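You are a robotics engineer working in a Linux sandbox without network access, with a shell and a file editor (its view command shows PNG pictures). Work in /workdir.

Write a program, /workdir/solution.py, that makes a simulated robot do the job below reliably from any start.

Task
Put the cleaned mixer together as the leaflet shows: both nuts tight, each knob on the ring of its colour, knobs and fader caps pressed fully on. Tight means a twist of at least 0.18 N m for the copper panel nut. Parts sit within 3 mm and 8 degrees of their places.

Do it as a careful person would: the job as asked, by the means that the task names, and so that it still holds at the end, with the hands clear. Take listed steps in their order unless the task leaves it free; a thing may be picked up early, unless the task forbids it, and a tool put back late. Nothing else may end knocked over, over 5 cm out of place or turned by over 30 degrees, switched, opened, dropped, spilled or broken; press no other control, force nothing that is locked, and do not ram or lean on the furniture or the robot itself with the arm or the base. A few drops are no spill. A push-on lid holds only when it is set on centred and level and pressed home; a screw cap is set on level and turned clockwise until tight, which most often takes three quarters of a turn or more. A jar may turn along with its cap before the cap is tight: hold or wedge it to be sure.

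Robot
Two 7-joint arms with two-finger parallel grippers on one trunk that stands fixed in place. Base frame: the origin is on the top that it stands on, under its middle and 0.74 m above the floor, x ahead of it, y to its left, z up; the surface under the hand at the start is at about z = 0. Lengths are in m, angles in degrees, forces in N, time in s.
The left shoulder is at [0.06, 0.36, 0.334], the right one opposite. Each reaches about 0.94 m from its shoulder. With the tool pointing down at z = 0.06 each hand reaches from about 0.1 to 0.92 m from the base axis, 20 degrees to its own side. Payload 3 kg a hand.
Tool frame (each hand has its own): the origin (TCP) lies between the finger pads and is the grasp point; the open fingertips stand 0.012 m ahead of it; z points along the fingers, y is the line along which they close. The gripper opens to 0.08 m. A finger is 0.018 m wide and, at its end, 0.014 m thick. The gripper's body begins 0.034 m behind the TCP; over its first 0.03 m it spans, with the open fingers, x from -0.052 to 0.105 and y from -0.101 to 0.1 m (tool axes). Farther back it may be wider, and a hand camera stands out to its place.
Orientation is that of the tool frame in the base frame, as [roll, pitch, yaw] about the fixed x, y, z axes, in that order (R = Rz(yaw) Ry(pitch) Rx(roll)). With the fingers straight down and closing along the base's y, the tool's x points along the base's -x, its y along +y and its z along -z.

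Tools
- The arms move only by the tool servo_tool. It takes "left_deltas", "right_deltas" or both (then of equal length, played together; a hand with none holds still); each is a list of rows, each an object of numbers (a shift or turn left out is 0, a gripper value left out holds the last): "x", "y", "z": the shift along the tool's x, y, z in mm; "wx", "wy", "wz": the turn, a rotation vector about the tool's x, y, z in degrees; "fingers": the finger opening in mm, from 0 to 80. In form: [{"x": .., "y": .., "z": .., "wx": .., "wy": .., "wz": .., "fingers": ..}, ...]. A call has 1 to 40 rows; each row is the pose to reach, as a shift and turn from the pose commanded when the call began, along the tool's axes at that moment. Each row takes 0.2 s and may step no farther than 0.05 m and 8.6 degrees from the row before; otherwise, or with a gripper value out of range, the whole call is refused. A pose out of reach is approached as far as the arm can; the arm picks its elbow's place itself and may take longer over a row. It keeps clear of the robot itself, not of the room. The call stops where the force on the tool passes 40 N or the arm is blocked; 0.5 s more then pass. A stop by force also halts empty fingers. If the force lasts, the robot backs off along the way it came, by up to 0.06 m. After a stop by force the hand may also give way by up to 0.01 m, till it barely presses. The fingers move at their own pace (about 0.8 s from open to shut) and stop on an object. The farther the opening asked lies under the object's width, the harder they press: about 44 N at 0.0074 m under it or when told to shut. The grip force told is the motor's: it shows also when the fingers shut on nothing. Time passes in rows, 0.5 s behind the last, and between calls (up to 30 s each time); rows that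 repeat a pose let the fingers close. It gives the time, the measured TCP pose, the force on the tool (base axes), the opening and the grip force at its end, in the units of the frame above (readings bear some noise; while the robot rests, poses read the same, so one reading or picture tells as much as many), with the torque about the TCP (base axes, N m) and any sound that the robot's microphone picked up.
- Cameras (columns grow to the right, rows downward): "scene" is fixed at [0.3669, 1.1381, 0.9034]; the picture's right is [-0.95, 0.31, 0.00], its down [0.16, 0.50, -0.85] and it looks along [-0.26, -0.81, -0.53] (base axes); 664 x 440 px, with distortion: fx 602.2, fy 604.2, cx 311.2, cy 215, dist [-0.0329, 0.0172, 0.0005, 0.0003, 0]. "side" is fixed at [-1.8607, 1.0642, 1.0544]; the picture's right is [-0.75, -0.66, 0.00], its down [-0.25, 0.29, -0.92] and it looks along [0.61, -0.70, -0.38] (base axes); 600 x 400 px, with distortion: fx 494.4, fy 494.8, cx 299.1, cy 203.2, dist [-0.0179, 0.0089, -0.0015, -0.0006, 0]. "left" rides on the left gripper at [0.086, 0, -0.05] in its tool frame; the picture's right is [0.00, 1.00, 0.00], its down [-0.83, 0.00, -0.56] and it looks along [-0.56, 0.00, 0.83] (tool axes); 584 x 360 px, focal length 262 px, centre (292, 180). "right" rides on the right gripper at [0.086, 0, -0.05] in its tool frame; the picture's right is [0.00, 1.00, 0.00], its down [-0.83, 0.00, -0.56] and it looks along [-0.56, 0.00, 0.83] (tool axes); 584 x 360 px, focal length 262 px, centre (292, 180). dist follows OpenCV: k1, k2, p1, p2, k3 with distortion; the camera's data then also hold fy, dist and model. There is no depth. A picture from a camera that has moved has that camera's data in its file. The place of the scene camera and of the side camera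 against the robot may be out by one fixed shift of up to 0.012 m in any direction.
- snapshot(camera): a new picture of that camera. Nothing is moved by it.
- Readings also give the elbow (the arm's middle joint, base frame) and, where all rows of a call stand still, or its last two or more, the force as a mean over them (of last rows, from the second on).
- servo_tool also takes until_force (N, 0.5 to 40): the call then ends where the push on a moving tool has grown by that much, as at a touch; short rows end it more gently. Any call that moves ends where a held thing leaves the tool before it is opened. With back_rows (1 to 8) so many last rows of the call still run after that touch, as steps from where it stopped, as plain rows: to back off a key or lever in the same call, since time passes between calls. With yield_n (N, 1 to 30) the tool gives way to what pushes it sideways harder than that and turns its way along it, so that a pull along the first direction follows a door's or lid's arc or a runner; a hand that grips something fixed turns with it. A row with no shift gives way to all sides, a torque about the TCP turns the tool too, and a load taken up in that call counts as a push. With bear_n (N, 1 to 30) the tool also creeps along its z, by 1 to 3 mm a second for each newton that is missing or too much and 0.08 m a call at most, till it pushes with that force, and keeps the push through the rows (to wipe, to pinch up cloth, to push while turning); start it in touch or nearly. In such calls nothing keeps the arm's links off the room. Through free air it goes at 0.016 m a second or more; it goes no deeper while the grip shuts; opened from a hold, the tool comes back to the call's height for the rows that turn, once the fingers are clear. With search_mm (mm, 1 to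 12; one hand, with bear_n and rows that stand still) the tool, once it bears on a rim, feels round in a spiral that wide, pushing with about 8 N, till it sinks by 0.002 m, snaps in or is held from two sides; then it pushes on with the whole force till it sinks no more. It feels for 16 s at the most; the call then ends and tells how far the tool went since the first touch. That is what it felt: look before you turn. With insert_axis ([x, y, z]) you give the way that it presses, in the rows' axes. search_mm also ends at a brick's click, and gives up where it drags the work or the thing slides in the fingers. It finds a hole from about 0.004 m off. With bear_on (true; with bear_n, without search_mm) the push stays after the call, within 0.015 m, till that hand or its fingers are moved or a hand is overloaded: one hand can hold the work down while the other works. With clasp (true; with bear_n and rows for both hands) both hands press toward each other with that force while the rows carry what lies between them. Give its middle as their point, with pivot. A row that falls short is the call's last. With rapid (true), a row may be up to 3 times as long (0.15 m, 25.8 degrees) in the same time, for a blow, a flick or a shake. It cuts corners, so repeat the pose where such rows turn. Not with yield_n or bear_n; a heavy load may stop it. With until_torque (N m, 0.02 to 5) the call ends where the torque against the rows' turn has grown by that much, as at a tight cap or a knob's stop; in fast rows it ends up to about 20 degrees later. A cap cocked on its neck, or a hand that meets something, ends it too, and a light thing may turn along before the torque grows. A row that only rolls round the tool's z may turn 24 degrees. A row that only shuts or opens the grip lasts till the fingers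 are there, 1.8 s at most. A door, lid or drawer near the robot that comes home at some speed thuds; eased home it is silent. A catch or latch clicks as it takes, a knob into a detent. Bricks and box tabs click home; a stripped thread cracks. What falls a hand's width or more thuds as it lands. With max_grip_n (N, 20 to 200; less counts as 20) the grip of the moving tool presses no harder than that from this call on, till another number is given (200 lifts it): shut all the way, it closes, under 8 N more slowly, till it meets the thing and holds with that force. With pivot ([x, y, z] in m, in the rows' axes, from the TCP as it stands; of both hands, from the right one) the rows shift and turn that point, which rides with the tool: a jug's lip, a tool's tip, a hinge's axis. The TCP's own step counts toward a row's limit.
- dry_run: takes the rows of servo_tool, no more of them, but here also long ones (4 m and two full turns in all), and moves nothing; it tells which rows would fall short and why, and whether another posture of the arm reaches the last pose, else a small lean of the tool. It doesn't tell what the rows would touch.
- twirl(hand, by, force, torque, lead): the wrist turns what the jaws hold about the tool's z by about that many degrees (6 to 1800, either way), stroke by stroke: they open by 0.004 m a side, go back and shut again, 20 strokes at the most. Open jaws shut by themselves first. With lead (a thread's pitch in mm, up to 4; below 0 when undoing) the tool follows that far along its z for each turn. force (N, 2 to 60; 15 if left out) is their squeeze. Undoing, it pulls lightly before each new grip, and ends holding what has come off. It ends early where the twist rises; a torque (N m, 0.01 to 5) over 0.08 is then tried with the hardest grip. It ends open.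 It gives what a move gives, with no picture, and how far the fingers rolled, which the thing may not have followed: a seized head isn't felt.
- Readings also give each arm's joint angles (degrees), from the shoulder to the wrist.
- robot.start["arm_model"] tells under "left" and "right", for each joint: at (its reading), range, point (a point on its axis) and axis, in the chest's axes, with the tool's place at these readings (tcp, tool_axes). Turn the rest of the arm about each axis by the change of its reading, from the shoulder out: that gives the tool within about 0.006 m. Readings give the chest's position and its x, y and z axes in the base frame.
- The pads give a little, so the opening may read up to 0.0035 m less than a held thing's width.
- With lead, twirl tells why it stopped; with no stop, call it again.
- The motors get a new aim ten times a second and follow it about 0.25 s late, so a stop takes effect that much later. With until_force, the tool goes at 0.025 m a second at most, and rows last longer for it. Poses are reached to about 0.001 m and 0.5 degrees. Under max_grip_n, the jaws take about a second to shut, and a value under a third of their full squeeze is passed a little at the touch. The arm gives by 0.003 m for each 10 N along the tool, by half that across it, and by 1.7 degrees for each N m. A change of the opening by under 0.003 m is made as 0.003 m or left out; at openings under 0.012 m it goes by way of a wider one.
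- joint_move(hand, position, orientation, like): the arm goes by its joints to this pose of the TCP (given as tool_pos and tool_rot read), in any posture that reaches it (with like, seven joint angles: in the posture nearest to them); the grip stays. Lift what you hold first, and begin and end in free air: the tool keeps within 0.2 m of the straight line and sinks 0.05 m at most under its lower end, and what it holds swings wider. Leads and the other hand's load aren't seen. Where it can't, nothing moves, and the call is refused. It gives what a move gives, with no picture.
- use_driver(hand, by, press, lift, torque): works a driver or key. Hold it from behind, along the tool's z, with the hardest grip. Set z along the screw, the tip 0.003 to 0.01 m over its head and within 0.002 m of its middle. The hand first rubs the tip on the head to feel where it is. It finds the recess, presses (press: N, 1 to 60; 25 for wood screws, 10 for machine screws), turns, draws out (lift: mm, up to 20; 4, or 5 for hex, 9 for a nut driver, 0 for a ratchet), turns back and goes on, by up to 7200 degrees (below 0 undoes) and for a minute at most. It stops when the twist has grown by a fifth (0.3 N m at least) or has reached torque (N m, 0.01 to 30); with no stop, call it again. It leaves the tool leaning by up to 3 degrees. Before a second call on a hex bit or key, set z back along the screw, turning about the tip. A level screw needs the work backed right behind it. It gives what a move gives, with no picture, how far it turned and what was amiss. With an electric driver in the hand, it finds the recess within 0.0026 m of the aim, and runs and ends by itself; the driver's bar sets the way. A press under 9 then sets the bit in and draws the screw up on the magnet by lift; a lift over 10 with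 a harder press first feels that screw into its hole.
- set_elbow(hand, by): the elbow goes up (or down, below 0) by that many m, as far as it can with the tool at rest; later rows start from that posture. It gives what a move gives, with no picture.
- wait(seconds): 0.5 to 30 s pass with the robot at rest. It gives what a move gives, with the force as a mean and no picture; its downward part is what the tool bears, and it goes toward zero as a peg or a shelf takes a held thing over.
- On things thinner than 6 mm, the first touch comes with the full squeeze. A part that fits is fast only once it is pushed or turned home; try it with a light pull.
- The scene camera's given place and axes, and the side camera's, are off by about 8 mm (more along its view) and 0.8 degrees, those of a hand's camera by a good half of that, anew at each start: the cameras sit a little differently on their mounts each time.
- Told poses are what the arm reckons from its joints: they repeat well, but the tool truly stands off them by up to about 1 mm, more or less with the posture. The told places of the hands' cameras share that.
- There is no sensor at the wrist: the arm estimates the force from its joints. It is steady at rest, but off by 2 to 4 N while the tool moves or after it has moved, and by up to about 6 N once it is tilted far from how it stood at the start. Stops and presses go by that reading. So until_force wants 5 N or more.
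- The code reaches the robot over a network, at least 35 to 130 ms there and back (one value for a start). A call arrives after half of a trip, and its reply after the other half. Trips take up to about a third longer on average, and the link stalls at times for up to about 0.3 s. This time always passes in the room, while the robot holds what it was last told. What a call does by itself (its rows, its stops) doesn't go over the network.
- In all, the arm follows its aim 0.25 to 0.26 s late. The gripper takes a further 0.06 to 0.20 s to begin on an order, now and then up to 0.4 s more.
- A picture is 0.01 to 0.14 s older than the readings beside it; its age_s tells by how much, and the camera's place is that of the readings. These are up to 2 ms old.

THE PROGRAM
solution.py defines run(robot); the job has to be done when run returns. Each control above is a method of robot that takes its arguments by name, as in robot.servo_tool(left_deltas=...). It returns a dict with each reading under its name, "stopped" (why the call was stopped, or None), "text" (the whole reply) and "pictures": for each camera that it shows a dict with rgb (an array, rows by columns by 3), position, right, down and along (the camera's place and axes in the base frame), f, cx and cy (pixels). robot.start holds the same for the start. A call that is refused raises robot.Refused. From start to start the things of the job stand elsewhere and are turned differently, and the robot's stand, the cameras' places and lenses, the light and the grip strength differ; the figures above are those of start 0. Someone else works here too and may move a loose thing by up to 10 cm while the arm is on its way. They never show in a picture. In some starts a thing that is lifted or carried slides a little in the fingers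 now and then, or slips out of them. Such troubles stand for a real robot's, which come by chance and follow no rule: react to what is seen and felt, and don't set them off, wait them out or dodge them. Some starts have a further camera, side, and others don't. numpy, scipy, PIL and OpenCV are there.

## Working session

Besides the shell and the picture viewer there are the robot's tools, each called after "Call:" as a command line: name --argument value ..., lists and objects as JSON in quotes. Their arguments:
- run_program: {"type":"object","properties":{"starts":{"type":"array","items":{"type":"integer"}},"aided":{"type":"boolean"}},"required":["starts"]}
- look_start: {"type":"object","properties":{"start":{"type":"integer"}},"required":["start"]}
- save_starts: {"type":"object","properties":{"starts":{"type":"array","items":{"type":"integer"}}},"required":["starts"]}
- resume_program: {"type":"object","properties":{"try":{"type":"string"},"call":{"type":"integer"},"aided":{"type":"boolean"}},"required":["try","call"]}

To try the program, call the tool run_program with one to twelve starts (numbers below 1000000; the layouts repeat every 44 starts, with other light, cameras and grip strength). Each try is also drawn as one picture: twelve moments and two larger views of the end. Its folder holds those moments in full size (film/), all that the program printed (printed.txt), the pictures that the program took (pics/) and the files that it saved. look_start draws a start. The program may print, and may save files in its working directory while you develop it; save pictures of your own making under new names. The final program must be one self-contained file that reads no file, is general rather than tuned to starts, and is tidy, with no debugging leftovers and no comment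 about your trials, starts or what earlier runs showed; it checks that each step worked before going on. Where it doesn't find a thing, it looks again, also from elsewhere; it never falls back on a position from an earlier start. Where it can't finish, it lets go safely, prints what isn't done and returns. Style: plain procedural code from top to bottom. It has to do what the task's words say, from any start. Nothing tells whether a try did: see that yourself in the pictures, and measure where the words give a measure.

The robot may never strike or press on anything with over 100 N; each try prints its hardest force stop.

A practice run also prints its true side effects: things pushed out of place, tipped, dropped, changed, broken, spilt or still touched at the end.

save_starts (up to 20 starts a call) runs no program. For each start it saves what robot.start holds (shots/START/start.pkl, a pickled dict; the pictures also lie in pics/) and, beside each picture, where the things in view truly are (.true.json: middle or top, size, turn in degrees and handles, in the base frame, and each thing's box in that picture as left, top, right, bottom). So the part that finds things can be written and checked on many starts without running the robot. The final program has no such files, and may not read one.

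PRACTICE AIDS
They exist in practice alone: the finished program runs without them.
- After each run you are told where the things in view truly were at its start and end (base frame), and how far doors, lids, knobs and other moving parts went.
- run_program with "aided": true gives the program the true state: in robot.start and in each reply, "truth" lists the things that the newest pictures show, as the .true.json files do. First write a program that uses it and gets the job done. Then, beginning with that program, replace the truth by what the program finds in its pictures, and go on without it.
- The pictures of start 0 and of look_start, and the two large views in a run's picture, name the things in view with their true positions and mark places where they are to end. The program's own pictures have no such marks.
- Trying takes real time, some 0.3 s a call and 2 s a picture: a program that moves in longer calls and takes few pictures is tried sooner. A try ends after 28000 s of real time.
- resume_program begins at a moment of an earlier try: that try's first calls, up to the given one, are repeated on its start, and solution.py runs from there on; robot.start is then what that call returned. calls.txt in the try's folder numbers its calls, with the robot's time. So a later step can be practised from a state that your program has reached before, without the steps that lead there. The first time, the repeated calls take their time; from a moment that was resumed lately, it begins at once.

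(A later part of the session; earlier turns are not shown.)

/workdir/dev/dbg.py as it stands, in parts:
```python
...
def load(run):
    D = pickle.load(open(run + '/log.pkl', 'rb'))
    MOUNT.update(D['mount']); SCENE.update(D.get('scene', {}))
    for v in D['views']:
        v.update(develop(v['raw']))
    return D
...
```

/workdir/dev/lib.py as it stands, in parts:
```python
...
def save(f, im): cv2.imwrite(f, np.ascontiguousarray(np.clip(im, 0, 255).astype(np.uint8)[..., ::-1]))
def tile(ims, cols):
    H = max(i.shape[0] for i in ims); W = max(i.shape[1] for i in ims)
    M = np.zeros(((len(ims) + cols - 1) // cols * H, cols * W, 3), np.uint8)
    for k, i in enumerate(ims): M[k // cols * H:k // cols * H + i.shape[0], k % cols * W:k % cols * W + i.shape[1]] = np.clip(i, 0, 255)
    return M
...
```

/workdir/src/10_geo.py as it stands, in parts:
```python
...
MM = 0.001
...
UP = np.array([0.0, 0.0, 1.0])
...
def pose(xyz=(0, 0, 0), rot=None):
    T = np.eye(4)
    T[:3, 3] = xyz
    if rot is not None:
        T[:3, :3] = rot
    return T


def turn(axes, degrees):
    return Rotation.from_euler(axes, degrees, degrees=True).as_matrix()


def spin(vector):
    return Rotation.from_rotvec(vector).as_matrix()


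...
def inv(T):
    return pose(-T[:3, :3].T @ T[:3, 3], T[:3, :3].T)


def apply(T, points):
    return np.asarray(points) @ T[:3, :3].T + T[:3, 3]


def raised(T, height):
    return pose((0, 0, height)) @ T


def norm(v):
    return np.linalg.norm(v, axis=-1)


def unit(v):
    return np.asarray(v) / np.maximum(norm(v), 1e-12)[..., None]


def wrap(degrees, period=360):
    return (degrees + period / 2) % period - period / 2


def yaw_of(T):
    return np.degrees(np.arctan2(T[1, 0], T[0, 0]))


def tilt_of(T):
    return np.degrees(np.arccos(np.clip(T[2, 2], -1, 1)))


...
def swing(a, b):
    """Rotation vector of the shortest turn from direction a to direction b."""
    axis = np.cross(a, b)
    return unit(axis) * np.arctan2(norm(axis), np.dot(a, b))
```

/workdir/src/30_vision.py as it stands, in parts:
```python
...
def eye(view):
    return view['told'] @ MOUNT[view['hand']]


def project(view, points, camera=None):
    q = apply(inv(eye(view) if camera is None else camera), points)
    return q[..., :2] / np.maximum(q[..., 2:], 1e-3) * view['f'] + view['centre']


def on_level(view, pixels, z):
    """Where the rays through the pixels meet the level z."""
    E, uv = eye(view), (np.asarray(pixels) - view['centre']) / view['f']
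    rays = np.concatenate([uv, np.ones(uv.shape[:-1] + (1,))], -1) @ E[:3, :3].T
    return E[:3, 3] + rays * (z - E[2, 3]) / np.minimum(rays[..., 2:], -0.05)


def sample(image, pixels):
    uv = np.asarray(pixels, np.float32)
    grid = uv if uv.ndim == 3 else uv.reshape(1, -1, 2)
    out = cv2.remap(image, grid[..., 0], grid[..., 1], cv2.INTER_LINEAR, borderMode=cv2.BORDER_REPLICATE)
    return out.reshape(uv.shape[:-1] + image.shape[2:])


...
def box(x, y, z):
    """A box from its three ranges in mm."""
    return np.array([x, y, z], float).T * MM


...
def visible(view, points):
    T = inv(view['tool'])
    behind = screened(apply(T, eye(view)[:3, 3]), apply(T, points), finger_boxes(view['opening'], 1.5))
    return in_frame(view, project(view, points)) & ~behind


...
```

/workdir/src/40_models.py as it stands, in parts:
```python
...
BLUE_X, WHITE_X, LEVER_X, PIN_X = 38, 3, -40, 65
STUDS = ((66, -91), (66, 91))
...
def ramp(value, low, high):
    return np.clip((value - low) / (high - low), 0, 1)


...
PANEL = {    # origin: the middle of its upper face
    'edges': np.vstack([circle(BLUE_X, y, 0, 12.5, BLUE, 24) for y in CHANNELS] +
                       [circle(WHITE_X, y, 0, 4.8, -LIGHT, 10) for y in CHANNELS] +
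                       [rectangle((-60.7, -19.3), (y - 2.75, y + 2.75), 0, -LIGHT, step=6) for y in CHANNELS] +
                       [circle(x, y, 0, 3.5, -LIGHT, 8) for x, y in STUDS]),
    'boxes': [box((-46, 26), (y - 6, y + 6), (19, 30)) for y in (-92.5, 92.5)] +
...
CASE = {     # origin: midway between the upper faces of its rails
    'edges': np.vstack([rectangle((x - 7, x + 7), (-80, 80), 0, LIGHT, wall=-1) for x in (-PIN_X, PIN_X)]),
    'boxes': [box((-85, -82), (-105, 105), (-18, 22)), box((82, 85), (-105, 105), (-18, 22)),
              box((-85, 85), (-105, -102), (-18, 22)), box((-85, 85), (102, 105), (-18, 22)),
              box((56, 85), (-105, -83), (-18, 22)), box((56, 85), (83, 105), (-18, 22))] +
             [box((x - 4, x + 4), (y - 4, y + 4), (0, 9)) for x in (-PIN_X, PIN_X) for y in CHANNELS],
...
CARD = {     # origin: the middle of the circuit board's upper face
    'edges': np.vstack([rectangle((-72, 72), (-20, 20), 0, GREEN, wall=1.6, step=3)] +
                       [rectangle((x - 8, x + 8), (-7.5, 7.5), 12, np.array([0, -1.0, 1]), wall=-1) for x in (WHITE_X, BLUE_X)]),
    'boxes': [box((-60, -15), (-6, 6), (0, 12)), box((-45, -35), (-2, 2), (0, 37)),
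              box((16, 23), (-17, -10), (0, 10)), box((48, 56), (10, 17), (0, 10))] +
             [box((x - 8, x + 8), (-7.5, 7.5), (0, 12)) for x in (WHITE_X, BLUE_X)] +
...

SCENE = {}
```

View /workdir/pics/m.png

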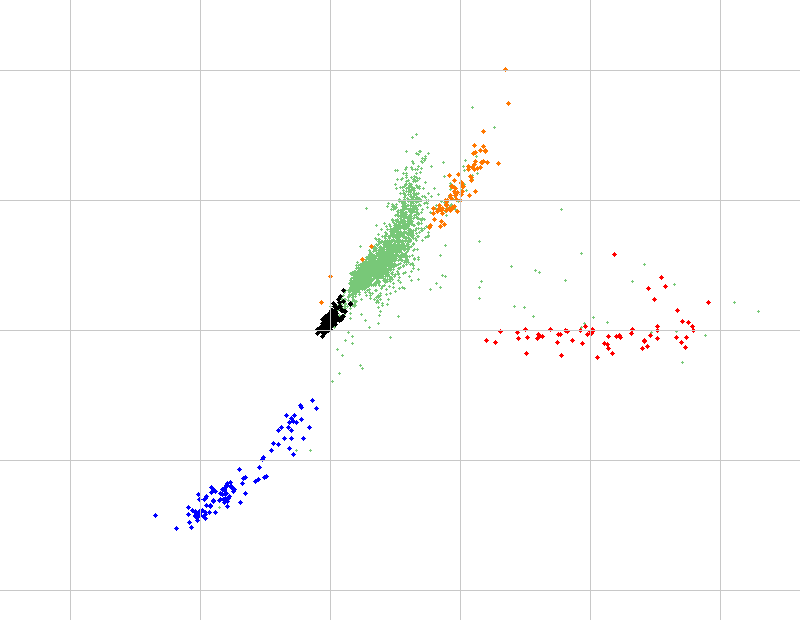

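```bash
cd /workdir; python3 - <<'E'
import json,glob
seen={}
for f in glob.glob('shots/*/pics/*.true.json'):
    for t in json.load(open(f))['things']: seen.setdefault(t['name'],t['size'])
print(seen)
p='src/40_models.py'; s=open(p).read()
s=s.replace("\nSCENE = {}\n","")
open(p,'w').write(s)
E
cat > src/45_scene.py <<'E'


# ------------------------------------------------------------------ what stands where

SCENE = {'case': None, 'panel': None, 'leaflet': None, 'cards': [], 'loose': [], 'fitted': []}
MAP_CORNER, MAP_SIZE = np.array([-0.2, -0.9]), (1000, 1800)      # a height map with 1 mm cells
BOARD = box((-205, 105), (-400, 400), (-30, -18))                # in the case's frame
CASE_BODY = [box((-85, 85), (-105, 105), (-18, -15))] + [box((x - 7, x + 7), (-80, 80), (-18, 0)) for x in (-PIN_X, PIN_X)] + \
            [box((x - 3, x + 3), (y - 3, y + 3), (22, 32)) for x, y in STUDS] + CASE['boxes']
CARD_BODY = [box((x, x + 24), (-20, 20), (-1.6, 0)) for x in range(-72, 72, 24)] + CARD['boxes']
PANEL_BODY = [box((-85, 85), (y, y + 30), (-2, 0)) for y in range(-105, 105, 30)] + PANEL['boxes']


def corners(low_high):
    return np.array([(x, y, z) for x in low_high[:, 0] for y in low_high[:, 1] for z in low_high[:, 2]])


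def solids(without=None):
    """The corner points of everything that the hand has to keep clear of."""
    found = [apply(SCENE['case'], corners(b)) for b in [BOARD] + CASE_BODY]
    for thing in SCENE['cards'] + SCENE['loose'] + SCENE['fitted'] + [SCENE['panel']]:
        if thing is not without and thing is not None:
            found += [apply(thing['pose'], points) for points in BODY[thing['kind']]]
    if SCENE['leaflet'] is not None:
        found += [apply(SCENE['leaflet'], corners(box((x, 190), (-215, 215), (0, min(2 * x + 8, 270))))) for x in range(0, 136, 4)]
    return found


def relief(margin=0.0, without=None):
    """Height map of the scene, with everything grown sideways by the margin."""
    heights = np.zeros(MAP_SIZE, np.float32)
    for points in sorted(solids(without), key=lambda p: p[:, 2].max()):
        cells = np.round((points[:, :2] - MAP_CORNER)[:, ::-1] / MM).astype(np.int32)
        cv2.fillConvexPoly(heights, cv2.convexHull(cells), float(points[:, 2].max()))
    size = 2 * round(margin / MM) + 1
    return cv2.dilate(heights, cv2.getStructuringElement(cv2.MORPH_ELLIPSE, (size, size)))


def ground(heights, points):
    cells = np.clip(np.round((points[..., :2] - MAP_CORNER) / MM).astype(int), 0, np.array(MAP_SIZE) - 1)
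    return heights[cells[..., 0], cells[..., 1]]


def headroom(heights, points):
    """How far the points are above the height map, at the least."""
    return (points[..., 2] - ground(heights, points)).min(-1)
E
cat > src/50_parts.py <<'E'


# ------------------------------------------------------------------ the small parts
# A skin has one row per surface point: place (3), normal (3), area, and whether it belongs to the part's mark.
# The origin is the middle of the part and z points to its top.

def lathe(profile, step=1.2):
    """Skin of a round part from its outline: (radius, height, mark) from the top's middle to the bottom's."""
    rows = []
    for (r0, z0, mark), (r1, z1, _) in zip(profile, profile[1:]):
        length = np.hypot(r1 - r0, z1 - z0)
        bands = max(1, round(length / step))
        for s in (np.arange(bands) + 0.5) / bands:
            r, z = r0 + s * (r1 - r0), z0 + s * (z1 - z0)
            count = max(4, round(2 * np.pi * r / step))
            for a in (np.arange(count) + s * bands / 2) * 2 * np.pi / count:
                out, up = (z0 - z1) / length, (r1 - r0) / length
                rows.append([r * np.cos(a), r * np.sin(a), z, out * np.cos(a), out * np.sin(a), up,
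                             2 * np.pi * r / count * length / bands, mark])
    return np.array(rows) * [MM, MM, MM, 1, 1, 1, 1, 1]


def brick(size, stripe, step=1.15):
    """Skin of a box with a stripe across its top."""
    rows = []
    for k in range(3):
        u, v = (np.linspace(-n / 2, n / 2, 2 * round(n / step) + 1)[1::2] for n in (size[(k + 1) % 3], size[(k + 2) % 3]))
        for side in (-1, 1):
            for a in u:
                for b in v:
                    point = np.roll([side * size[k] / 2, a, b], k)
                    rows.append(np.r_[point * MM, side * np.eye(3)[k], (u[1] - u[0]) * (v[1] - v[0]),
                                      k == 2 and side > 0 and abs(point[0]) < stripe / 2])
    return np.array(rows)


KNOB_SKIN = lathe([(0, 9, 1), (5, 9, 0), (7.8, 9, 0), (8.4, -9, 0), (0, -9, 0)])
SKIN = {'nut': lathe([(0, 7, 1), (2.8, 7, 0), (11.8, 7, 0), (11.8, -3, 0), (6, -7, 0), (2.8, -7, 1), (0, -7, 0)], 1.4),
        'blue': KNOB_SKIN, 'white': KNOB_SKIN, 'cap': brick((22, 14, 15), 3)}
SIZE = {kind: np.array(size) * MM for kind, size in
        {'nut': (24, 24, 14), 'blue': (17, 17, 18), 'white': (17, 17, 18), 'cap': (22, 14, 15)}.items()}
BODY = {'card': [corners(b) for b in CARD_BODY], 'panel': [corners(b) for b in PANEL_BODY],
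        **{kind: [skin[::3, :3]] for kind, skin in SKIN.items()}}
CHANCE = np.random.default_rng(0)


def hues(rgb):
    """Per kind of part, how much each pixel has its colour, with the least that counts."""
    light = np.log(rgb + 6)
    red, yellow = light[..., 0] - light[..., 1], light[..., 1] - light[..., 2]
    return {'nut': (np.minimum(red - 0.3 * yellow, 0.8 * yellow + 0.05), 0.2),
            'cap': (red - yellow, 0.25),
            'blue': (np.minimum(-yellow, 0.8 * (red - yellow) + 0.3), 0.15),
            'white': (-np.abs(red + yellow - 0.03) - 0.5 * np.abs(red - yellow), -0.25)}


def pixel_rays(view, pixels, depth):
    uv = (pixels - view['centre']) / view['f']
    return apply(eye(view), np.concatenate([uv, np.ones(uv.shape[:-1] + (1,))], -1) * depth)


def evidence(view, kind, centre):
    """For the picture's patch round a part: how much each pixel speaks for its body and for its mark (-1 to 1)."""
    depth = apply(inv(eye(view)), centre)[2]
    scale = view['f'] / max(depth, 0.05) * MM
    half = int(32 * scale)
    corner = np.round(project(view, centre)) - half
    pixels = corner + np.stack(np.meshgrid(*[np.arange(2 * half + 1)] * 2), -1)
    seen = visible(view, pixel_rays(view, pixels.reshape(-1, 2), depth)).reshape(pixels.shape[:2])
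    radius = norm(pixels - corner - half) / scale
    if seen[radius < 12].mean() < 0.35 or not seen[radius > 20].any():
        return None
    rgb = sample(view['rgb'], pixels)
    hue, least = hues(rgb)[kind]
    inside, outside = np.percentile(hue[seen & (radius < 12)], 80), np.percentile(hue[seen & (radius > 20)], 65)
    middle = np.clip(0.5 * (inside + outside), least - 0.15, least + 0.2)
    own = ramp(hue, *(middle + np.array([-1, 1]) * np.clip(0.25 * (inside - outside), 0.025, 0.1)))
    shine = rgb.min(-1) if kind in ('blue', 'cap') else rgb.mean(-1)
    core = seen & (radius < 12) & (own > 0.5)
    level = np.percentile(shine[core], 70 if kind == 'white' else 50) if core.any() else 100
    if kind in ('blue', 'cap'):
        near = cv2.blur(own, (int(7 * scale) | 1,) * 2)
        mark = ramp(shine / (level + 8), 1.25, 1.9) * ramp(cv2.dilate(near, np.ones((int(7 * scale) | 1,) * 2)), 0.2, 0.4)
        mark *= ramp(rgb[..., 2] / rgb[..., 1], 0.8, 0.9)
    else:
        mark = ramp(shine / level, 0.75, 0.5) * (ramp(hue, -0.6, -0.35) if kind == 'white' else 1)
    body = 2 * own - 1 if kind == 'nut' else 2 * own * (1 - mark) - 1
    mark = 2 * mark - 1
    return {'corner': corner, 'body': np.float32(body * seen), 'mark': np.float32(mark * seen), 'depth': depth,
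            'seen': np.float32(seen), 'view': view}


def cover(patch, skin, places, turns):
    """For many poses at once: the evidence under the part's image, and the most that it could be."""
    view = patch['view']
    camera = inv(eye(view))
    R, t = np.float32(camera[:3, :3] @ turns).transpose(0, 2, 1), np.float32(apply(camera, places))[:, None]
    skin = np.float32(skin)
    points, normals = skin[:, :3] @ R + t, skin[:, 3:6] @ R
    depth = points[..., 2]
    area = np.maximum(-(points * normals).sum(-1), 0) * skin[:, 6] * (patch['depth'] ** 2 / depth ** 3)
    pixels = points[..., :2] / depth[..., None] * view['f'] + np.float32(view['centre'] - patch['corner'])
    body, mark, seen = np.moveaxis(sample(np.dstack([patch[k] for k in ('body', 'mark', 'seen')]), pixels), -1, 0)
    total = skin[:, 6].sum() / 4
    return (area * np.where(skin[:, 7] > 0, 1.5 * mark, body)).sum(1) / total, (area * seen).sum(1) / total


def lean(kind, turns):
    """How far (degrees) the part leans from the nearest way in which it can lie flat."""
    up = np.abs(turns[..., 2, :])
    flat = up.max(-1) if kind == 'cap' else np.maximum(up[..., 2], norm(up[..., :2]))
    return np.degrees(np.arccos(np.clip(flat, 0, 1)))


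def improve(score, T, spread, rounds, count):
    """Random search round the pose, with a spread (mm and degrees, base axes) that narrows from round to round."""
    place, rot = T[:3, 3], T[:3, :3]
    for k in range(rounds):
        steps = CHANCE.normal(size=(count, 6)) * np.r_[np.multiply(spread[:3], MM), np.radians(spread[3:])] * 0.78 ** k
        steps[0] = 0
        step = steps[np.argsort(-score(place + steps[:, :3], spin(steps[:, 3:]) @ rot))[:max(2, count // 12)]].mean(0)
        place, rot = place + step[:3], spin(step[3:]) @ rot
    return score(place[None], rot[None])[0], pose(place, rot)


def ways_to_lie(kind):
    if kind == 'cap':
        return [turn('z', yaw) @ turn(axis, angle) for axis, angle, span in (('x', 0, 180), ('x', 180, 180), ('x', 90, 360), ('y', 90, 360))
                for yaw in range(0, span, 45)]
    return [np.eye(3), turn('x', 180)] + [turn('z', yaw) @ turn('x', 90) for yaw in range(0, 360, 45)]


def agreement(view, part):
    """How well the view bears the part out (up to 1), or None if it doesn't show its place."""
    patch = evidence(view, part['kind'], part['pose'][:3, 3])
    if patch is None:
        return None
    found, most = cover(patch, SKIN[part['kind']], part['pose'][None, :3, 3], part['pose'][None, :3, :3])
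    return found[0] / most[0] if most[0] > 0.3 else None


def fit_part(part, views, heights):
    """Finds how a loose part lies, from the views that show it."""
    kind, skin, centre = part['kind'], SKIN[part['kind']], part['pose'][:3, 3]
    patches = sorted(filter(None, (evidence(view, kind, centre) for view in views)), key=lambda p: p['depth'])[:3]
    if not patches:
        return
    weights = np.array([p['depth'] ** -2 for p in patches])

    def gaps(places, turns):
        return headroom(heights, skin[::5, :3] @ turns.transpose(0, 2, 1) + places[:, None])

    def score(places, turns, every=1):
        seen = sum(w * cover(p, skin[::every], places, turns)[0] for w, p in zip(weights, patches)) / weights.sum()
        return seen - 0.012 * np.minimum(np.abs(gaps(places, turns)) / MM, 4) - 0.004 * np.minimum(lean(kind, turns), 12)

    floor = ground(heights, centre)
    starts = [pose((*centre[:2], floor - (skin[:, :3] @ rot[2]).min()), rot) for rot in ways_to_lie(kind)] + [part['pose']]
    rough = [improve(lambda p, r: score(p, r, 3), T, (3, 3, 1, 3, 3, 16), 5, 30) for T in starts]
    rough.sort(key=lambda r: -r[0])
    fine = [improve(score, T, spread, 12, 48) for _, T in rough[:3] for spread in ((1, 1, 1, 2, 2, 8), (2, 2, 3, 16, 16, 12))]
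    T = max(fine, key=lambda r: r[0])[1]
    if lean(kind, T[:3, :3]) < 7:
        T = laid_flat(kind, T)
        sink = gaps(T[None, :3, 3], T[None, :3, :3])[0]
        if abs(sink) < 4 * MM:
            T = improve(lambda p, r: score(p, r), raised(T, -sink), (0.8, 0.8, 0, 0, 0, 3), 8, 36)[1]
    part['pose'] = T


def laid_flat(kind, T):
    up = T[2, :3]
    if kind == 'cap' or abs(up[2]) > 0.7:
        axis = np.eye(3)[np.argmax(np.abs(up))] * np.sign(up[np.argmax(np.abs(up))])
    else:
        axis = unit(up * (1, 1, 0))
    return pose(T[:3, 3], spin(swing(T[:3, :3] @ axis, UP)) @ T[:3, :3])


def spots(view, kind, z):
    """Places on the level z where a patch of the kind's colour and size stands out, with how well it does."""
    cell = 1.5 * MM
    middle = on_level(view, view['centre'], z)
    places = np.stack(np.broadcast_arrays(*[middle[i] + np.expand_dims(np.arange(-230, 231) * cell, i) for i in (0, 1)], z), -1)
    pixels = project(view, places)
    hue, least = hues(sample(view['rgb'], pixels))[kind]
    seen = visible(view, places[::3, ::3].reshape(-1, 3)).reshape(154, 154)
    seen = cv2.erode(cv2.resize(np.float32(seen), hue.shape), np.ones((9, 9))) > 0.99
    around = cv2.blur(np.float32(hue), (41, 41))
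    own = np.float32(ramp(hue, least - 0.03, least + 0.03) * ramp(hue - around, 0.02, 0.08))
    radius = norm(np.stack(np.meshgrid(*[np.arange(-17, 18)] * 2), -1)) * cell
    core, ring = radius < 0.45 * SIZE[kind][:2].mean(), (radius > 0.019) & (radius < 0.025)
    score = cv2.filter2D(own, -1, np.float32(core / core.sum() - 1.5 * ring / ring.sum())) * seen
    peaks = (score == cv2.dilate(score, np.ones((17, 17)))) & (score > 0.35)
    return sorted(zip(score[peaks], places[peaks]), key=lambda s: -s[0])
E
cat > dev/a15.py <<'E'
exec(open('dev/lib.py').read())
import sys
KIND={'copper panel nut':'nut','blue knob':'blue','white knob':'white','fader cap':'cap'}
def draw(v,part,sc=2):
    u=project(v,part['pose'][:3,3]); im=cv2.resize(cv2.getRectSubPix(v['raw'],(64,64),tuple(u.tolist())),None,fx=sc,fy=sc,interpolation=cv2.INTER_CUBIC)
    sk=SKIN[part['kind']]; P=apply(part['pose'],sk[:,:3]); q=((project(v,P)-u+32)*sc).astype(np.int32)
    cv2.polylines(im,[cv2.convexHull(q)],True,(0,255,0),1)
    m=(sk[:,7]>0)&(((eye(v)[:3,3]-P)*(sk[:,3:6]@part['pose'][:3,:3].T)).sum(1)>0)
    if m.any(): cv2.polylines(im,[cv2.convexHull(q[m])],True,(255,255,0),1)
    return im
if __name__=='__main__':
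  ims=[]
  for s in (17,8,2,15,10,6):
    D=load(f'runs/005_start{s}')
    P=[t for t in D['truth'] if t['name']=='mixer panel'][0]['centre']
    SCENE.update(case=pose((P[0]+0.005,P[1]-0.26,0.03)),panel=None)
    H=relief()
    sur=[v for v in D['views'] if v['tag'] in('find','survey')]
    done=[]
    for v in D['views']:
        if not isinstance(v['tag'],tuple) or v['tag'][1] in done: continue
        t=v['tag'][1]; done.append(t); c=np.array(t['centre'])
        close=[w for w in D['views'] if w['tag']==v['tag']]
        out=[]
        for vs in (sur,sur+close[:1],sur+close[1:]):
            part={'kind':KIND[t['name']],'pose':pose(c+[0.003,-0.002,0.003])}
            t0=time.time(); fit_part(part,vs,H)
            ag=agreement(vs[-1],part)
            out.append('%s tilt %3.0f yaw %4.0f ag %s'%(np.round((part['pose'][:3,3]-c)*1000,1),tilt_of(part['pose']),wrap(yaw_of(part['pose'])-t['yaw']-90,180),None if ag is None else round(ag,2)))
            if vs is not sur: ims.append(draw(vs[-1],part))
        print(s,part['kind'].ljust(5),'%3d'%t['tilt'],' | '.join(out),'%.1fs'%(time.time()-t0))
  save('pics/m.png',tile(ims,10))
E
python3 dev/a15.py
```

```text
{'channel card': [0.04, 0.144, 0.038], 'mixer panel': [0.21, 0.17, 0.031], 'copper panel nut': [0.024, 0.024, 0.014], 'blue knob': [0.017, 0.017, 0.018], 'white knob': [0.017, 0.017, 0.018], 'fader cap': [0.014, 0.022, 0.015], 'mixer leaflet': [0.42, 0.193, 0.265]}
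17 nut     0 [0.  0.5 0. ] tilt   0 yaw  -61 ag None | [0.1 0.3 0. ] tilt   0 yaw  -61 ag 0.99 | [0.2 0.3 0. ] tilt   0 yaw  -38 ag 1.0 0.8s
17 white  88 [0.1 0.1 0.3] tilt  90 yaw   89 ag None | [ 1.  -0.7  0.4] tilt  90 yaw   87 ag 0.87 | [ 0.7 -0.5  0.3] tilt  90 yaw   87 ag 0.91 0.9s
17 nut    51 [0.9 0.1 0.8] tilt  90 yaw   45 ag None | [-2.2  0.5  1.9] tilt 129 yaw   63 ag None | [0.9 0.1 0.7] tilt  90 yaw   45 ag None 0.8s
17 white   0 [-1.  -0.3  0. ] tilt   0 yaw   70 ag 0.43 | [-0.3 -0.   0. ] tilt   0 yaw  -89 ag 0.87 | [-0.4  0.1  0. ] tilt   0 yaw   39 ag 0.88 0.8s
17 blue   88 [-0.6 -0.2  0.3] tilt  90 yaw  -87 ag 0.81 | [0.5 0.1 0.3] tilt  90 yaw   87 ag 0.92 | [0.5 0.1 0.3] tilt  90 yaw   87 ag 0.92 0.9s
8 nut     0 [ 0.   0.3 -0. ] tilt   0 yaw   41 ag None | [-0.   0.4 -0. ] tilt   0 yaw   40 ag 1.0 | [-0.2  0.4  0. ] tilt   0 yaw   20 ag 1.0 0.8s
8 white   0 [-0.1 -0.2 -0. ] tilt   0 yaw   15 ag None | [-0.1  0.3  0. ] tilt   0 yaw    9 ag 1.11 | [0.  0.3 0. ] tilt   0 yaw   12 ag 0.93 0.8s
8 blue  180 [-0.2 -0.3  0. ] tilt 180 yaw  -88 ag 0.32 | [0.2 0.3 0. ] tilt 180 yaw  -84 ag 0.97 | [-0.1  0.2  0. ] tilt 180 yaw  -86 ag 0.9 0.9s
2 nut     0 [ 2.8 -5.1  4.7] tilt  90 yaw  -56 ag None | [-0.1  0.3  0. ] tilt   0 yaw   76 ag 0.98 | [-0.1  0.5 -0. ] tilt   0 yaw   79 ag 0.98 0.9s
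2 white   0 [-0.  -0.1  0. ] tilt   0 yaw   -7 ag None | [-0.   0.3  0. ] tilt   0 yaw  -29 ag 1.04 | [-0.3  0.2 -0. ] tilt   0 yaw   28 ag 0.88 0.9s
2 cap    90 [ 0.2 -0.8  0. ] tilt  90 yaw   -5 ag -0.1 | [ 0.5 -0.4  0. ] tilt  90 yaw    8 ag 0.93 | [ 0.1 -0.3 -0. ] tilt  90 yaw   14 ag 0.97 1.2s
2 cap    90 [ 0.1 -0.5  0.5] tilt 180 yaw   71 ag 0.71 | [1.2 0.  0.5] tilt 180 yaw   75 ag 0.72 | [ 1.1 -0.   0.5] tilt 180 yaw   75 ag 0.72 1.2s
15 nut    90 [-0.3  0.2 -0.3] tilt  90 yaw   87 ag None | [-0.5  0.8 -0.2] tilt  90 yaw   89 ag 0.86 | [-0.3  0.6 -0.2] tilt  90 yaw   89 ag 0.83 0.7s
15 nut     0 [-0.  -0.4  0. ] tilt   0 yaw    2 ag 0.11 | [-0.1 -0.3  0. ] tilt   0 yaw   23 ag 0.95 | [-0.5 -0.5  0. ] tilt   0 yaw   27 ag 0.9 0.7s
15 white   0 [-0.  0.  0.] tilt   0 yaw   68 ag 0.77 | [-0.4 -0.2  0. ] tilt   0 yaw   45 ag 1.05 | [-0.5 -0.1  0. ] tilt   0 yaw   80 ag 1.06 0.8s
10 white   0 [0.1 0.1 0. ] tilt   0 yaw  -85 ag None | [0.1 0.2 0. ] tilt   0 yaw   78 ag 1.09 | [0.1 0.  0. ] tilt   0 yaw   29 ag 1.01 0.9s
10 nut     0 [ 1.5 -0.3  0. ] tilt   0 yaw   59 ag 0.68 | [ 0.9  0.2 -0. ] tilt   0 yaw   74 ag 0.99 | [0.3 0.  0. ] tilt   0 yaw   66 ag 0.93 0.8s
10 cap    43 [ 0.4 -0.2 -1.8] tilt 113 yaw  -18 ag 0.54 | [ 0.  -0.4 -1.8] tilt 118 yaw  -19 ag 0.81 | [ 0.9 -0.7 -2.2] tilt 146 yaw  -21 ag 0.78 1.2s
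6 nut     0 [-0.9  3.8 -6.4] tilt   0 yaw   -5 ag None | [0.  0.8 0. ] tilt   0 yaw  -40 ag 0.99 | [0.4 0.4 0. ] tilt   0 yaw   16 ag 0.98 0.7s
6 white   0 [-0.5  0.1  0. ] tilt   0 yaw    7 ag 0.5 | [-0.5 -0.   0. ] tilt   0 yaw    7 ag 0.71 | [-0.4  0.   0. ] tilt   0 yaw   27 ag 0.82 0.8s
```

View /workdir/pics/m.png

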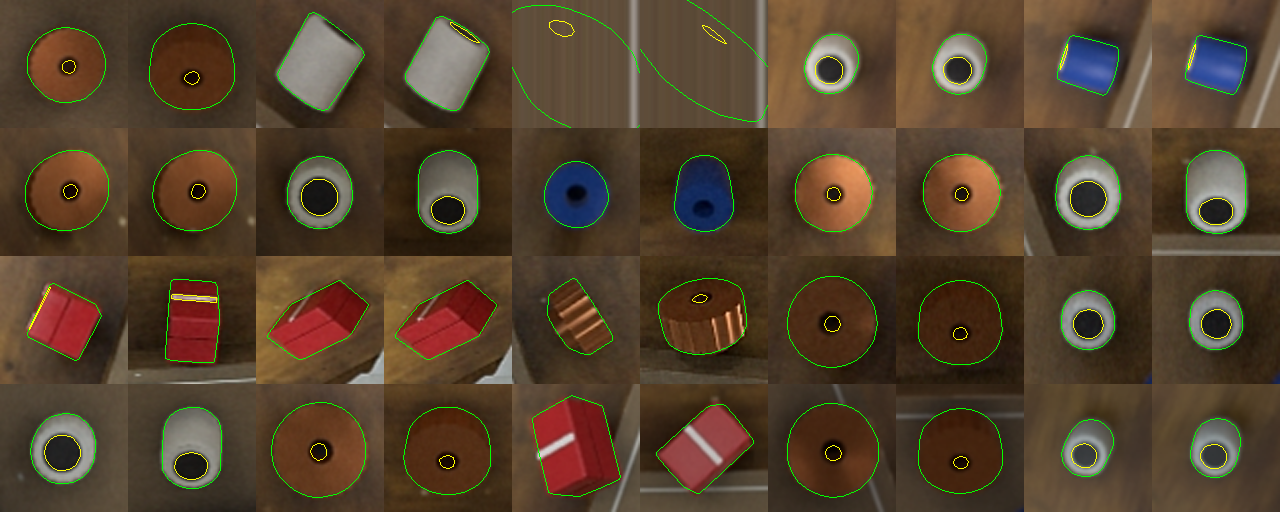

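```bash
cd /workdir; python3 - <<'E'
p='src/50_parts.py'; s=open(p).read()
s=s.replace('''    T = max(fine, key=lambda r: r[0])[1]
''','''    T = max(fine, key=lambda r: r[0])[1]
    alike = [T @ pose(rot=turn('x', angle)) for angle in range(0, 360, 90 if kind == 'cap' else 180)]
    T = max((improve(score, T, (0.7, 0.7, 0.7, 4, 4, 4), 8, 48) for T in alike), key=lambda r: r[0])[1]
''')
s=s.replace("improve(lambda p, r: score(p, r), raised","improve(score, raised")
open(p,'w').write(s)
E
python3 dev/a15.py | grep "cap\|  51"
cat > dev/a16.py <<'E'
exec(open('dev/a15.py').read().split("if __name__")[0])
for s in (17,8,2,15,10,6):
    D=load(f'runs/005_start{s}')
    P=[t for t in D['truth'] if t['name']=='mixer panel'][0]['centre']
    SCENE.update(case=pose((P[0]+0.005,P[1]-0.26,0.03)),panel={'kind':'panel','pose':pose((P[0],P[1],0.026))},cards=[{'kind':'card','pose':pose((*t['centre'][:2],0.0136),turn('z',t['yaw']+90))} for t in D['truth'] if t['name']=='channel card'])
    H=relief(0.008)
    for v in [v for v in D['views'] if v['tag'] in('find','survey')]:
        out=[];t0=time.time()
        for name,kind in KIND.items():
            tr=[np.array(t['centre']) for t in D['truth'] if t['name']==name]
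            S=[(sc,p) for sc,p in spots(v,kind,0.015) if ground(H,p)<0.013 and p[0]<0.5]
            for c in tr:
                m=[sc for sc,p in S if norm((p-c)[:2])<0.015]
                if m: out.append('%s %.2f'%(kind[0],m[0]))
                elif visible(v,c+np.array([[0,0,0],[0.015,0,0],[-0.015,0,0],[0,0.015,0],[0,-0.015,0]])).all(): out.append('MISS %s %s'%(kind,c))
            out+=['FALSE %s %.2f %s'%(kind[0],sc,p[:2]) for sc,p in S if min(norm((p-c)[:2]) for c in tr)>=0.015]
        print(s,v['hand'][0],', '.join(out))
print(time.time()-t0)
E
python3 dev/a16.py
```

```text
17 nut    51 [0.9 0.1 0.8] tilt  90 yaw   46 ag None | [0.9 0.1 0.7] tilt  90 yaw   45 ag None | [ 0.1  0.3 -0.2] tilt  52 yaw   51 ag None 1.1s
2 cap    90 [ 0.2 -0.8 -0. ] tilt  90 yaw    0 ag -0.1 | [ 0.5 -0.4  0. ] tilt  90 yaw   10 ag 0.93 | [ 0.1 -0.2 -0. ] tilt  90 yaw   70 ag 0.97 1.8s
2 cap    90 [ 0.1 -0.5  0.5] tilt 180 yaw   71 ag 0.71 | [ 1.2 -0.2  0.5] tilt 180 yaw   76 ag 0.72 | [ 1.1 -0.   0.5] tilt 180 yaw   75 ag 0.72 1.7s
10 cap    43 [ 0.2 -0.2 -0.8] tilt  45 yaw  -19 ag 0.58 | [-0.1 -0.3 -0.2] tilt  43 yaw  -19 ag 0.98 | [-0.3 -0.5 -0.2] tilt  37 yaw  -18 ag 0.86 2.0s
17 l n 1.00, n 0.94, FALSE n 0.50 [ 0.2  -0.01], FALSE n 0.50 [0.2  0.36], FALSE n 0.43 [ 0.2  -0.14], FALSE n 0.43 [ 0.2  -0.08], FALSE n 0.42 [0.2  0.25], b 0.87, b 0.81, w 1.00, w 1.00, FALSE w 0.73 [0.22 0.06], FALSE w 0.70 [0.29 0.33], FALSE w 0.60 [ 0.34 -0.13], FALSE w 0.48 [ 0.46 -0.13], FALSE w 0.41 [ 0.42 -0.13], c 0.96, FALSE c 0.69 [0.23 0.07], FALSE c 0.67 [0.3  0.32]
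17 l n 1.00, n 0.98, FALSE n 0.72 [0.07 0.02], FALSE n 0.61 [ 0.2  -0.01], FALSE n 0.43 [0.2  0.35], b 0.86, b 0.90, w 0.91, w 0.99, FALSE w 0.57 [0.3  0.33], FALSE w 0.56 [0.22 0.06], FALSE w 0.47 [0.39 0.37], FALSE c 0.59 [0.23 0.07], FALSE c 0.45 [0.3  0.32]
17 l n 0.98, FALSE n 0.60 [ 0.2  -0.21], FALSE n 0.55 [ 0.08 -0.25], FALSE n 0.42 [ 0.2 -0.3], FALSE n 0.42 [ 0.2  -0.02], FALSE n 0.36 [ 0.2  -0.27], b 0.85, b 1.00, w 0.88, w 1.00, FALSE w 0.58 [0.35 0.12], FALSE w 0.57 [0.47 0.12], FALSE w 0.55 [0.45 0.12], FALSE w 0.53 [0.41 0.12], FALSE w 0.52 [0.22 0.08], FALSE w 0.49 [0.38 0.12], c 0.93, c 0.93, FALSE c 0.58 [0.23 0.07], FALSE c 0.50 [ 0.2  -0.24]
17 r FALSE n 0.62 [ 0.2  -0.22], FALSE n 0.61 [ 0.33 -0.54], FALSE n 0.59 [ 0.42 -0.59], FALSE n 0.59 [ 0.21 -0.51], FALSE n 0.57 [ 0.2  -0.04], FALSE n 0.51 [ 0.15 -0.35], FALSE n 0.51 [ 0.42 -0.5 ], FALSE n 0.40 [ 0.28 -0.53], FALSE n 0.35 [ 0.38 -0.51], b 1.00, FALSE b 0.42 [ 0.21 -0.54], FALSE b 0.41 [ 0.37 -0.59], FALSE b 0.41 [ 0.39 -0.6 ], FALSE b 0.41 [ 0.35 -0.58], FALSE b 0.40 [ 0.31 -0.57], FALSE b 0.40 [ 0.33 -0.57], FALSE b 0.40 [ 0.27 -0.55], FALSE b 0.39 [ 0.12 -0.52], FALSE b 0.37 [ 0.17 -0.53], w 0.97, w 1.00, FALSE w 0.46 [ 0.13 -0.36], FALSE w 0.45 [ 0.13 -0.38], c 0.90, c 0.96, c 0.99, FALSE c 0.53 [ 0.2  -0.25]
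8 l n 1.00, n 1.00, b 1.00, b 0.68, w 0.93, w 1.00, FALSE w 0.59 [0.28 0.26], FALSE w 0.56 [ 0.33 -0.12], FALSE w 0.55 [ 0.38 -0.13], FALSE w 0.43 [ 0.43 -0.12], FALSE w 0.36 [0.22 0.38], c 0.83, FALSE c 0.55 [ 0.18 -0.02], FALSE c 0.44 [0.29 0.25]
8 l n 1.00, MISS nut [0.23 0.07 0.02], FALSE n 0.35 [0.07 0.02], b 1.00, b 0.66, w 1.00, w 1.00, FALSE w 0.60 [0.45 0.38], FALSE w 0.55 [0.39 0.38], FALSE w 0.54 [0.42 0.38], FALSE w 0.53 [0.05 0.  ], FALSE w 0.52 [0.29 0.26], FALSE w 0.48 [0.24 0.07], FALSE w 0.38 [0.21 0.16], FALSE c 0.65 [ 0.17 -0.02]
8 l n 1.00, b 1.00, b 0.96, w 1.00, w 0.72, FALSE w 0.63 [0.35 0.12], FALSE w 0.51 [0.44 0.12], FALSE w 0.51 [ 0.26 -0.25], FALSE w 0.51 [0.37 0.12], FALSE w 0.42 [ 0.21 -0.13], FALSE w 0.41 [0.41 0.12], FALSE w 0.37 [ 0.07 -0.26], c 0.94, c 0.92, FALSE c 0.77 [ 0.17 -0.03], FALSE c 0.77 [ 0.17 -0.03]
8 r FALSE n 0.60 [ 0.41 -0.58], FALSE n 0.36 [ 0.2  -0.04], b 1.00, b 0.65, FALSE b 0.39 [ 0.2  -0.54], FALSE b 0.38 [ 0.13 -0.52], FALSE b 0.36 [ 0.24 -0.55], FALSE b 0.35 [ 0.28 -0.56], FALSE b 0.35 [ 0.16 -0.53], w 0.86, FALSE w 0.61 [ 0.26 -0.22], FALSE w 0.45 [ 0.13 -0.35], c 0.91, c 0.94, c 0.90, FALSE c 0.55 [ 0.17 -0.03]
2 l n 1.00, n 0.91, FALSE n 0.40 [ 0.2 -0.1], b 0.83, b 0.91, w 1.00, w 0.84, FALSE w 0.64 [ 0.33 -0.12], FALSE w 0.57 [0.18 0.07], FALSE w 0.49 [0.21 0.23], c 0.97, FALSE c 0.43 [0.18 0.08]
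2 l n 1.00, MISS nut [0.17 0.17 0.01], b 0.58, b 0.88, w 1.00, w 0.89, FALSE w 0.61 [0.2  0.16], FALSE w 0.61 [0.4  0.38], FALSE w 0.54 [0.46 0.37], FALSE w 0.51 [0.43 0.37], FALSE w 0.50 [0.05 0.02], FALSE w 0.49 [0.22 0.24], FALSE w 0.48 [0.18 0.07], FALSE c 0.40 [0.18 0.08]
2 l n 0.42, b 0.98, b 0.87, w 1.00, w 1.00, w 0.86, FALSE w 0.57 [ 0.21 -0.12], FALSE w 0.57 [0.35 0.12], FALSE w 0.54 [0.45 0.12], FALSE w 0.54 [ 0.07 -0.26], FALSE w 0.47 [0.42 0.12], FALSE w 0.46 [0.38 0.12], FALSE w 0.43 [0.18 0.07], FALSE w 0.40 [0.21 0.25], c 0.75, c 1.00, FALSE c 0.76 [ 0.18 -0.31]
2 r FALSE n 0.61 [ 0.41 -0.58], FALSE n 0.54 [ 0.19 -0.12], FALSE n 0.41 [ 0.2  -0.04], FALSE n 0.36 [ 0.42 -0.5 ], b 0.72, FALSE b 0.38 [ 0.13 -0.52], FALSE b 0.38 [ 0.21 -0.54], FALSE b 0.37 [ 0.16 -0.53], FALSE b 0.37 [ 0.27 -0.55], FALSE b 0.36 [ 0.38 -0.6 ], FALSE b 0.36 [ 0.28 -0.56], FALSE b 0.35 [ 0.31 -0.57], w 1.00, FALSE w 0.48 [ 0.29 -0.4 ], FALSE w 0.46 [ 0.12 -0.4 ], FALSE w 0.46 [ 0.13 -0.36], FALSE w 0.46 [ 0.13 -0.38], c 0.87, c 1.00, c 1.00, FALSE c 0.47 [ 0.29 -0.39]
15 l n 0.99, n 0.96, b 0.85, MISS blue [ 0.2  -0.18  0.01], w 1.00, w 1.00, w 1.00, FALSE w 0.46 [0.19 0.13], FALSE w 0.39 [0.22 0.19], FALSE w 0.39 [ 0.22 -0.13], FALSE w 0.38 [ 0.22 -0.01], FALSE w 0.38 [ 0.22 -0.01], FALSE w 0.36 [0.22 0.09], FALSE w 0.36 [0.36 0.29], FALSE c 0.62 [0.2  0.13]
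15 l n 0.91, FALSE n 0.40 [0.15 0.3 ], b 0.73, w 1.00, w 1.00, FALSE w 0.58 [0.4  0.04], FALSE w 0.47 [0.05 0.01], FALSE w 0.40 [0.19 0.13], FALSE c 0.54 [0.2  0.13]
15 l n 0.45, n 1.00, FALSE n 0.44 [ 0.2  -0.25], b 0.97, b 0.87, w 1.00, w 1.00, w 1.00, FALSE w 0.53 [ 0.07 -0.27], FALSE w 0.36 [ 0.22 -0.25], FALSE w 0.35 [ 0.21 -0.18], c 0.83, c 0.95, c 0.72, FALSE c 0.55 [ 0.2  -0.17], FALSE c 0.50 [0.2  0.12]
15 r n 0.99, b 0.84, b 0.85, w 0.96, FALSE w 0.55 [ 0.22 -0.49], FALSE w 0.47 [ 0.3  -0.49], FALSE w 0.46 [ 0.22 -0.42], FALSE w 0.43 [ 0.22 -0.25], FALSE w 0.42 [ 0.21 -0.28], FALSE w 0.41 [ 0.28 -0.43], FALSE w 0.39 [ 0.26 -0.49], FALSE w 0.37 [ 0.21 -0.18], c 0.86, c 0.89, c 0.90, FALSE c 0.48 [ 0.29 -0.42], FALSE c 0.39 [ 0.21 -0.19]
10 l n 0.87, n 1.00, FALSE n 0.39 [ 0.2  -0.11], b 0.99, b 0.86, w 1.00, w 1.00, FALSE w 0.41 [ 0.17 -0.04], FALSE w 0.40 [0.2  0.23], c 1.00, FALSE c 0.60 [ 0.18 -0.03]
10 l n 1.00, n 1.00, b 0.97, b 0.61, w 0.91, w 0.55, FALSE w 0.70 [0.39 0.05], FALSE w 0.42 [ 0.17 -0.04], FALSE w 0.41 [0.21 0.24], FALSE c 0.39 [ 0.17 -0.03], FALSE c 0.36 [0.21 0.23]
10 l MISS nut [0.17 0.03 0.01], n 1.00, b 0.65, b 0.98, b 0.85, w 1.00, w 1.00, w 0.94, FALSE w 0.57 [ 0.4  -0.23], FALSE w 0.55 [ 0.17 -0.04], FALSE w 0.43 [ 0.29 -0.35], c 1.00, FALSE c 0.45 [ 0.17 -0.04]
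10 r FALSE n 0.54 [0.18 0.01], FALSE n 0.36 [ 0.18 -0.08], FALSE n 0.35 [ 0.14 -0.39], b 0.99, b 0.57, w 1.00, w 0.92, FALSE w 0.58 [ 0.28 -0.34], FALSE w 0.49 [ 0.13 -0.36], FALSE w 0.45 [ 0.16 -0.03], c 0.95, c 1.00, c 0.92, FALSE c 0.59 [ 0.17 -0.05]
6 l n 1.00, n 1.00, b 0.87, b 0.76, w 0.86, w 1.00, FALSE w 0.68 [ 0.33 -0.13], FALSE w 0.62 [ 0.5  -0.13], FALSE w 0.58 [0.25 0.11], FALSE w 0.50 [0.22 0.06], FALSE w 0.50 [0.22 0.06], FALSE w 0.48 [0.18 0.1 ], FALSE w 0.45 [0.22 0.11], FALSE w 0.44 [ 0.22 -0.03], FALSE w 0.44 [ 0.22 -0.03], FALSE w 0.41 [ 0.22 -0.08], FALSE w 0.41 [ 0.22 -0.13], FALSE w 0.40 [0.22 0.02], FALSE w 0.40 [0.22 0.02], FALSE w 0.40 [0.22 0.15], FALSE w 0.39 [0.22 0.32], FALSE w 0.39 [0.22 0.27], FALSE w 0.38 [0.22 0.38], FALSE w 0.37 [ 0.46 -0.13], c 0.99, FALSE c 0.69 [0.19 0.1 ], FALSE c 0.38 [0.26 0.11]
6 l MISS nut [0.22 0.09 0.02], n 1.00, b 0.78, b 0.75, w 0.86, w 1.00, FALSE w 0.83 [0.23 0.08], FALSE w 0.57 [0.05 0.02], FALSE w 0.57 [0.46 0.38], FALSE w 0.56 [0.39 0.38], FALSE w 0.56 [0.26 0.1 ], FALSE w 0.52 [0.42 0.38], FALSE w 0.47 [0.19 0.1 ], FALSE w 0.42 [0.21 0.16], c 0.96, FALSE c 0.57 [0.19 0.11], FALSE c 0.42 [0.26 0.11]
6 l n 1.00, b 0.81, b 0.89, b 0.93, w 0.85, w 1.00, w 1.00, FALSE w 0.63 [0.35 0.12], FALSE w 0.54 [0.45 0.12], FALSE w 0.53 [0.48 0.12], FALSE w 0.47 [ 0.21 -0.13], FALSE w 0.46 [0.41 0.12], FALSE w 0.46 [ 0.07 -0.26], FALSE w 0.45 [0.26 0.12], FALSE w 0.40 [ 0.28 -0.24], FALSE w 0.37 [0.19 0.1 ], c 0.97, c 0.94, c 0.82, FALSE c 0.52 [0.19 0.09], FALSE c 0.41 [ 0.28 -0.22]
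6 r FALSE n 0.69 [ 0.32 -0.54], FALSE n 0.62 [ 0.21 -0.51], FALSE n 0.59 [ 0.42 -0.59], FALSE n 0.57 [ 0.15 -0.35], FALSE n 0.54 [ 0.2  -0.04], FALSE n 0.53 [ 0.41 -0.48], FALSE n 0.50 [ 0.2  -0.22], FALSE n 0.49 [ 0.47 -0.61], FALSE n 0.48 [ 0.2  -0.11], FALSE n 0.45 [ 0.27 -0.53], FALSE n 0.41 [ 0.34 -0.42], FALSE n 0.40 [ 0.2  -0.16], FALSE n 0.38 [ 0.13 -0.3 ], b 0.62, FALSE b 0.43 [ 0.37 -0.6 ], FALSE b 0.43 [ 0.2  -0.54], FALSE b 0.42 [ 0.32 -0.57], FALSE b 0.41 [ 0.34 -0.58], FALSE b 0.41 [ 0.12 -0.52], FALSE b 0.41 [ 0.4  -0.61], FALSE b 0.40 [ 0.16 -0.52], FALSE b 0.40 [ 0.26 -0.55], w 0.99, FALSE w 0.61 [ 0.28 -0.21], FALSE w 0.45 [ 0.13 -0.35], c 0.90, c 0.98, c 0.97, FALSE c 0.49 [ 0.28 -0.22]
0.17026519775390625
```

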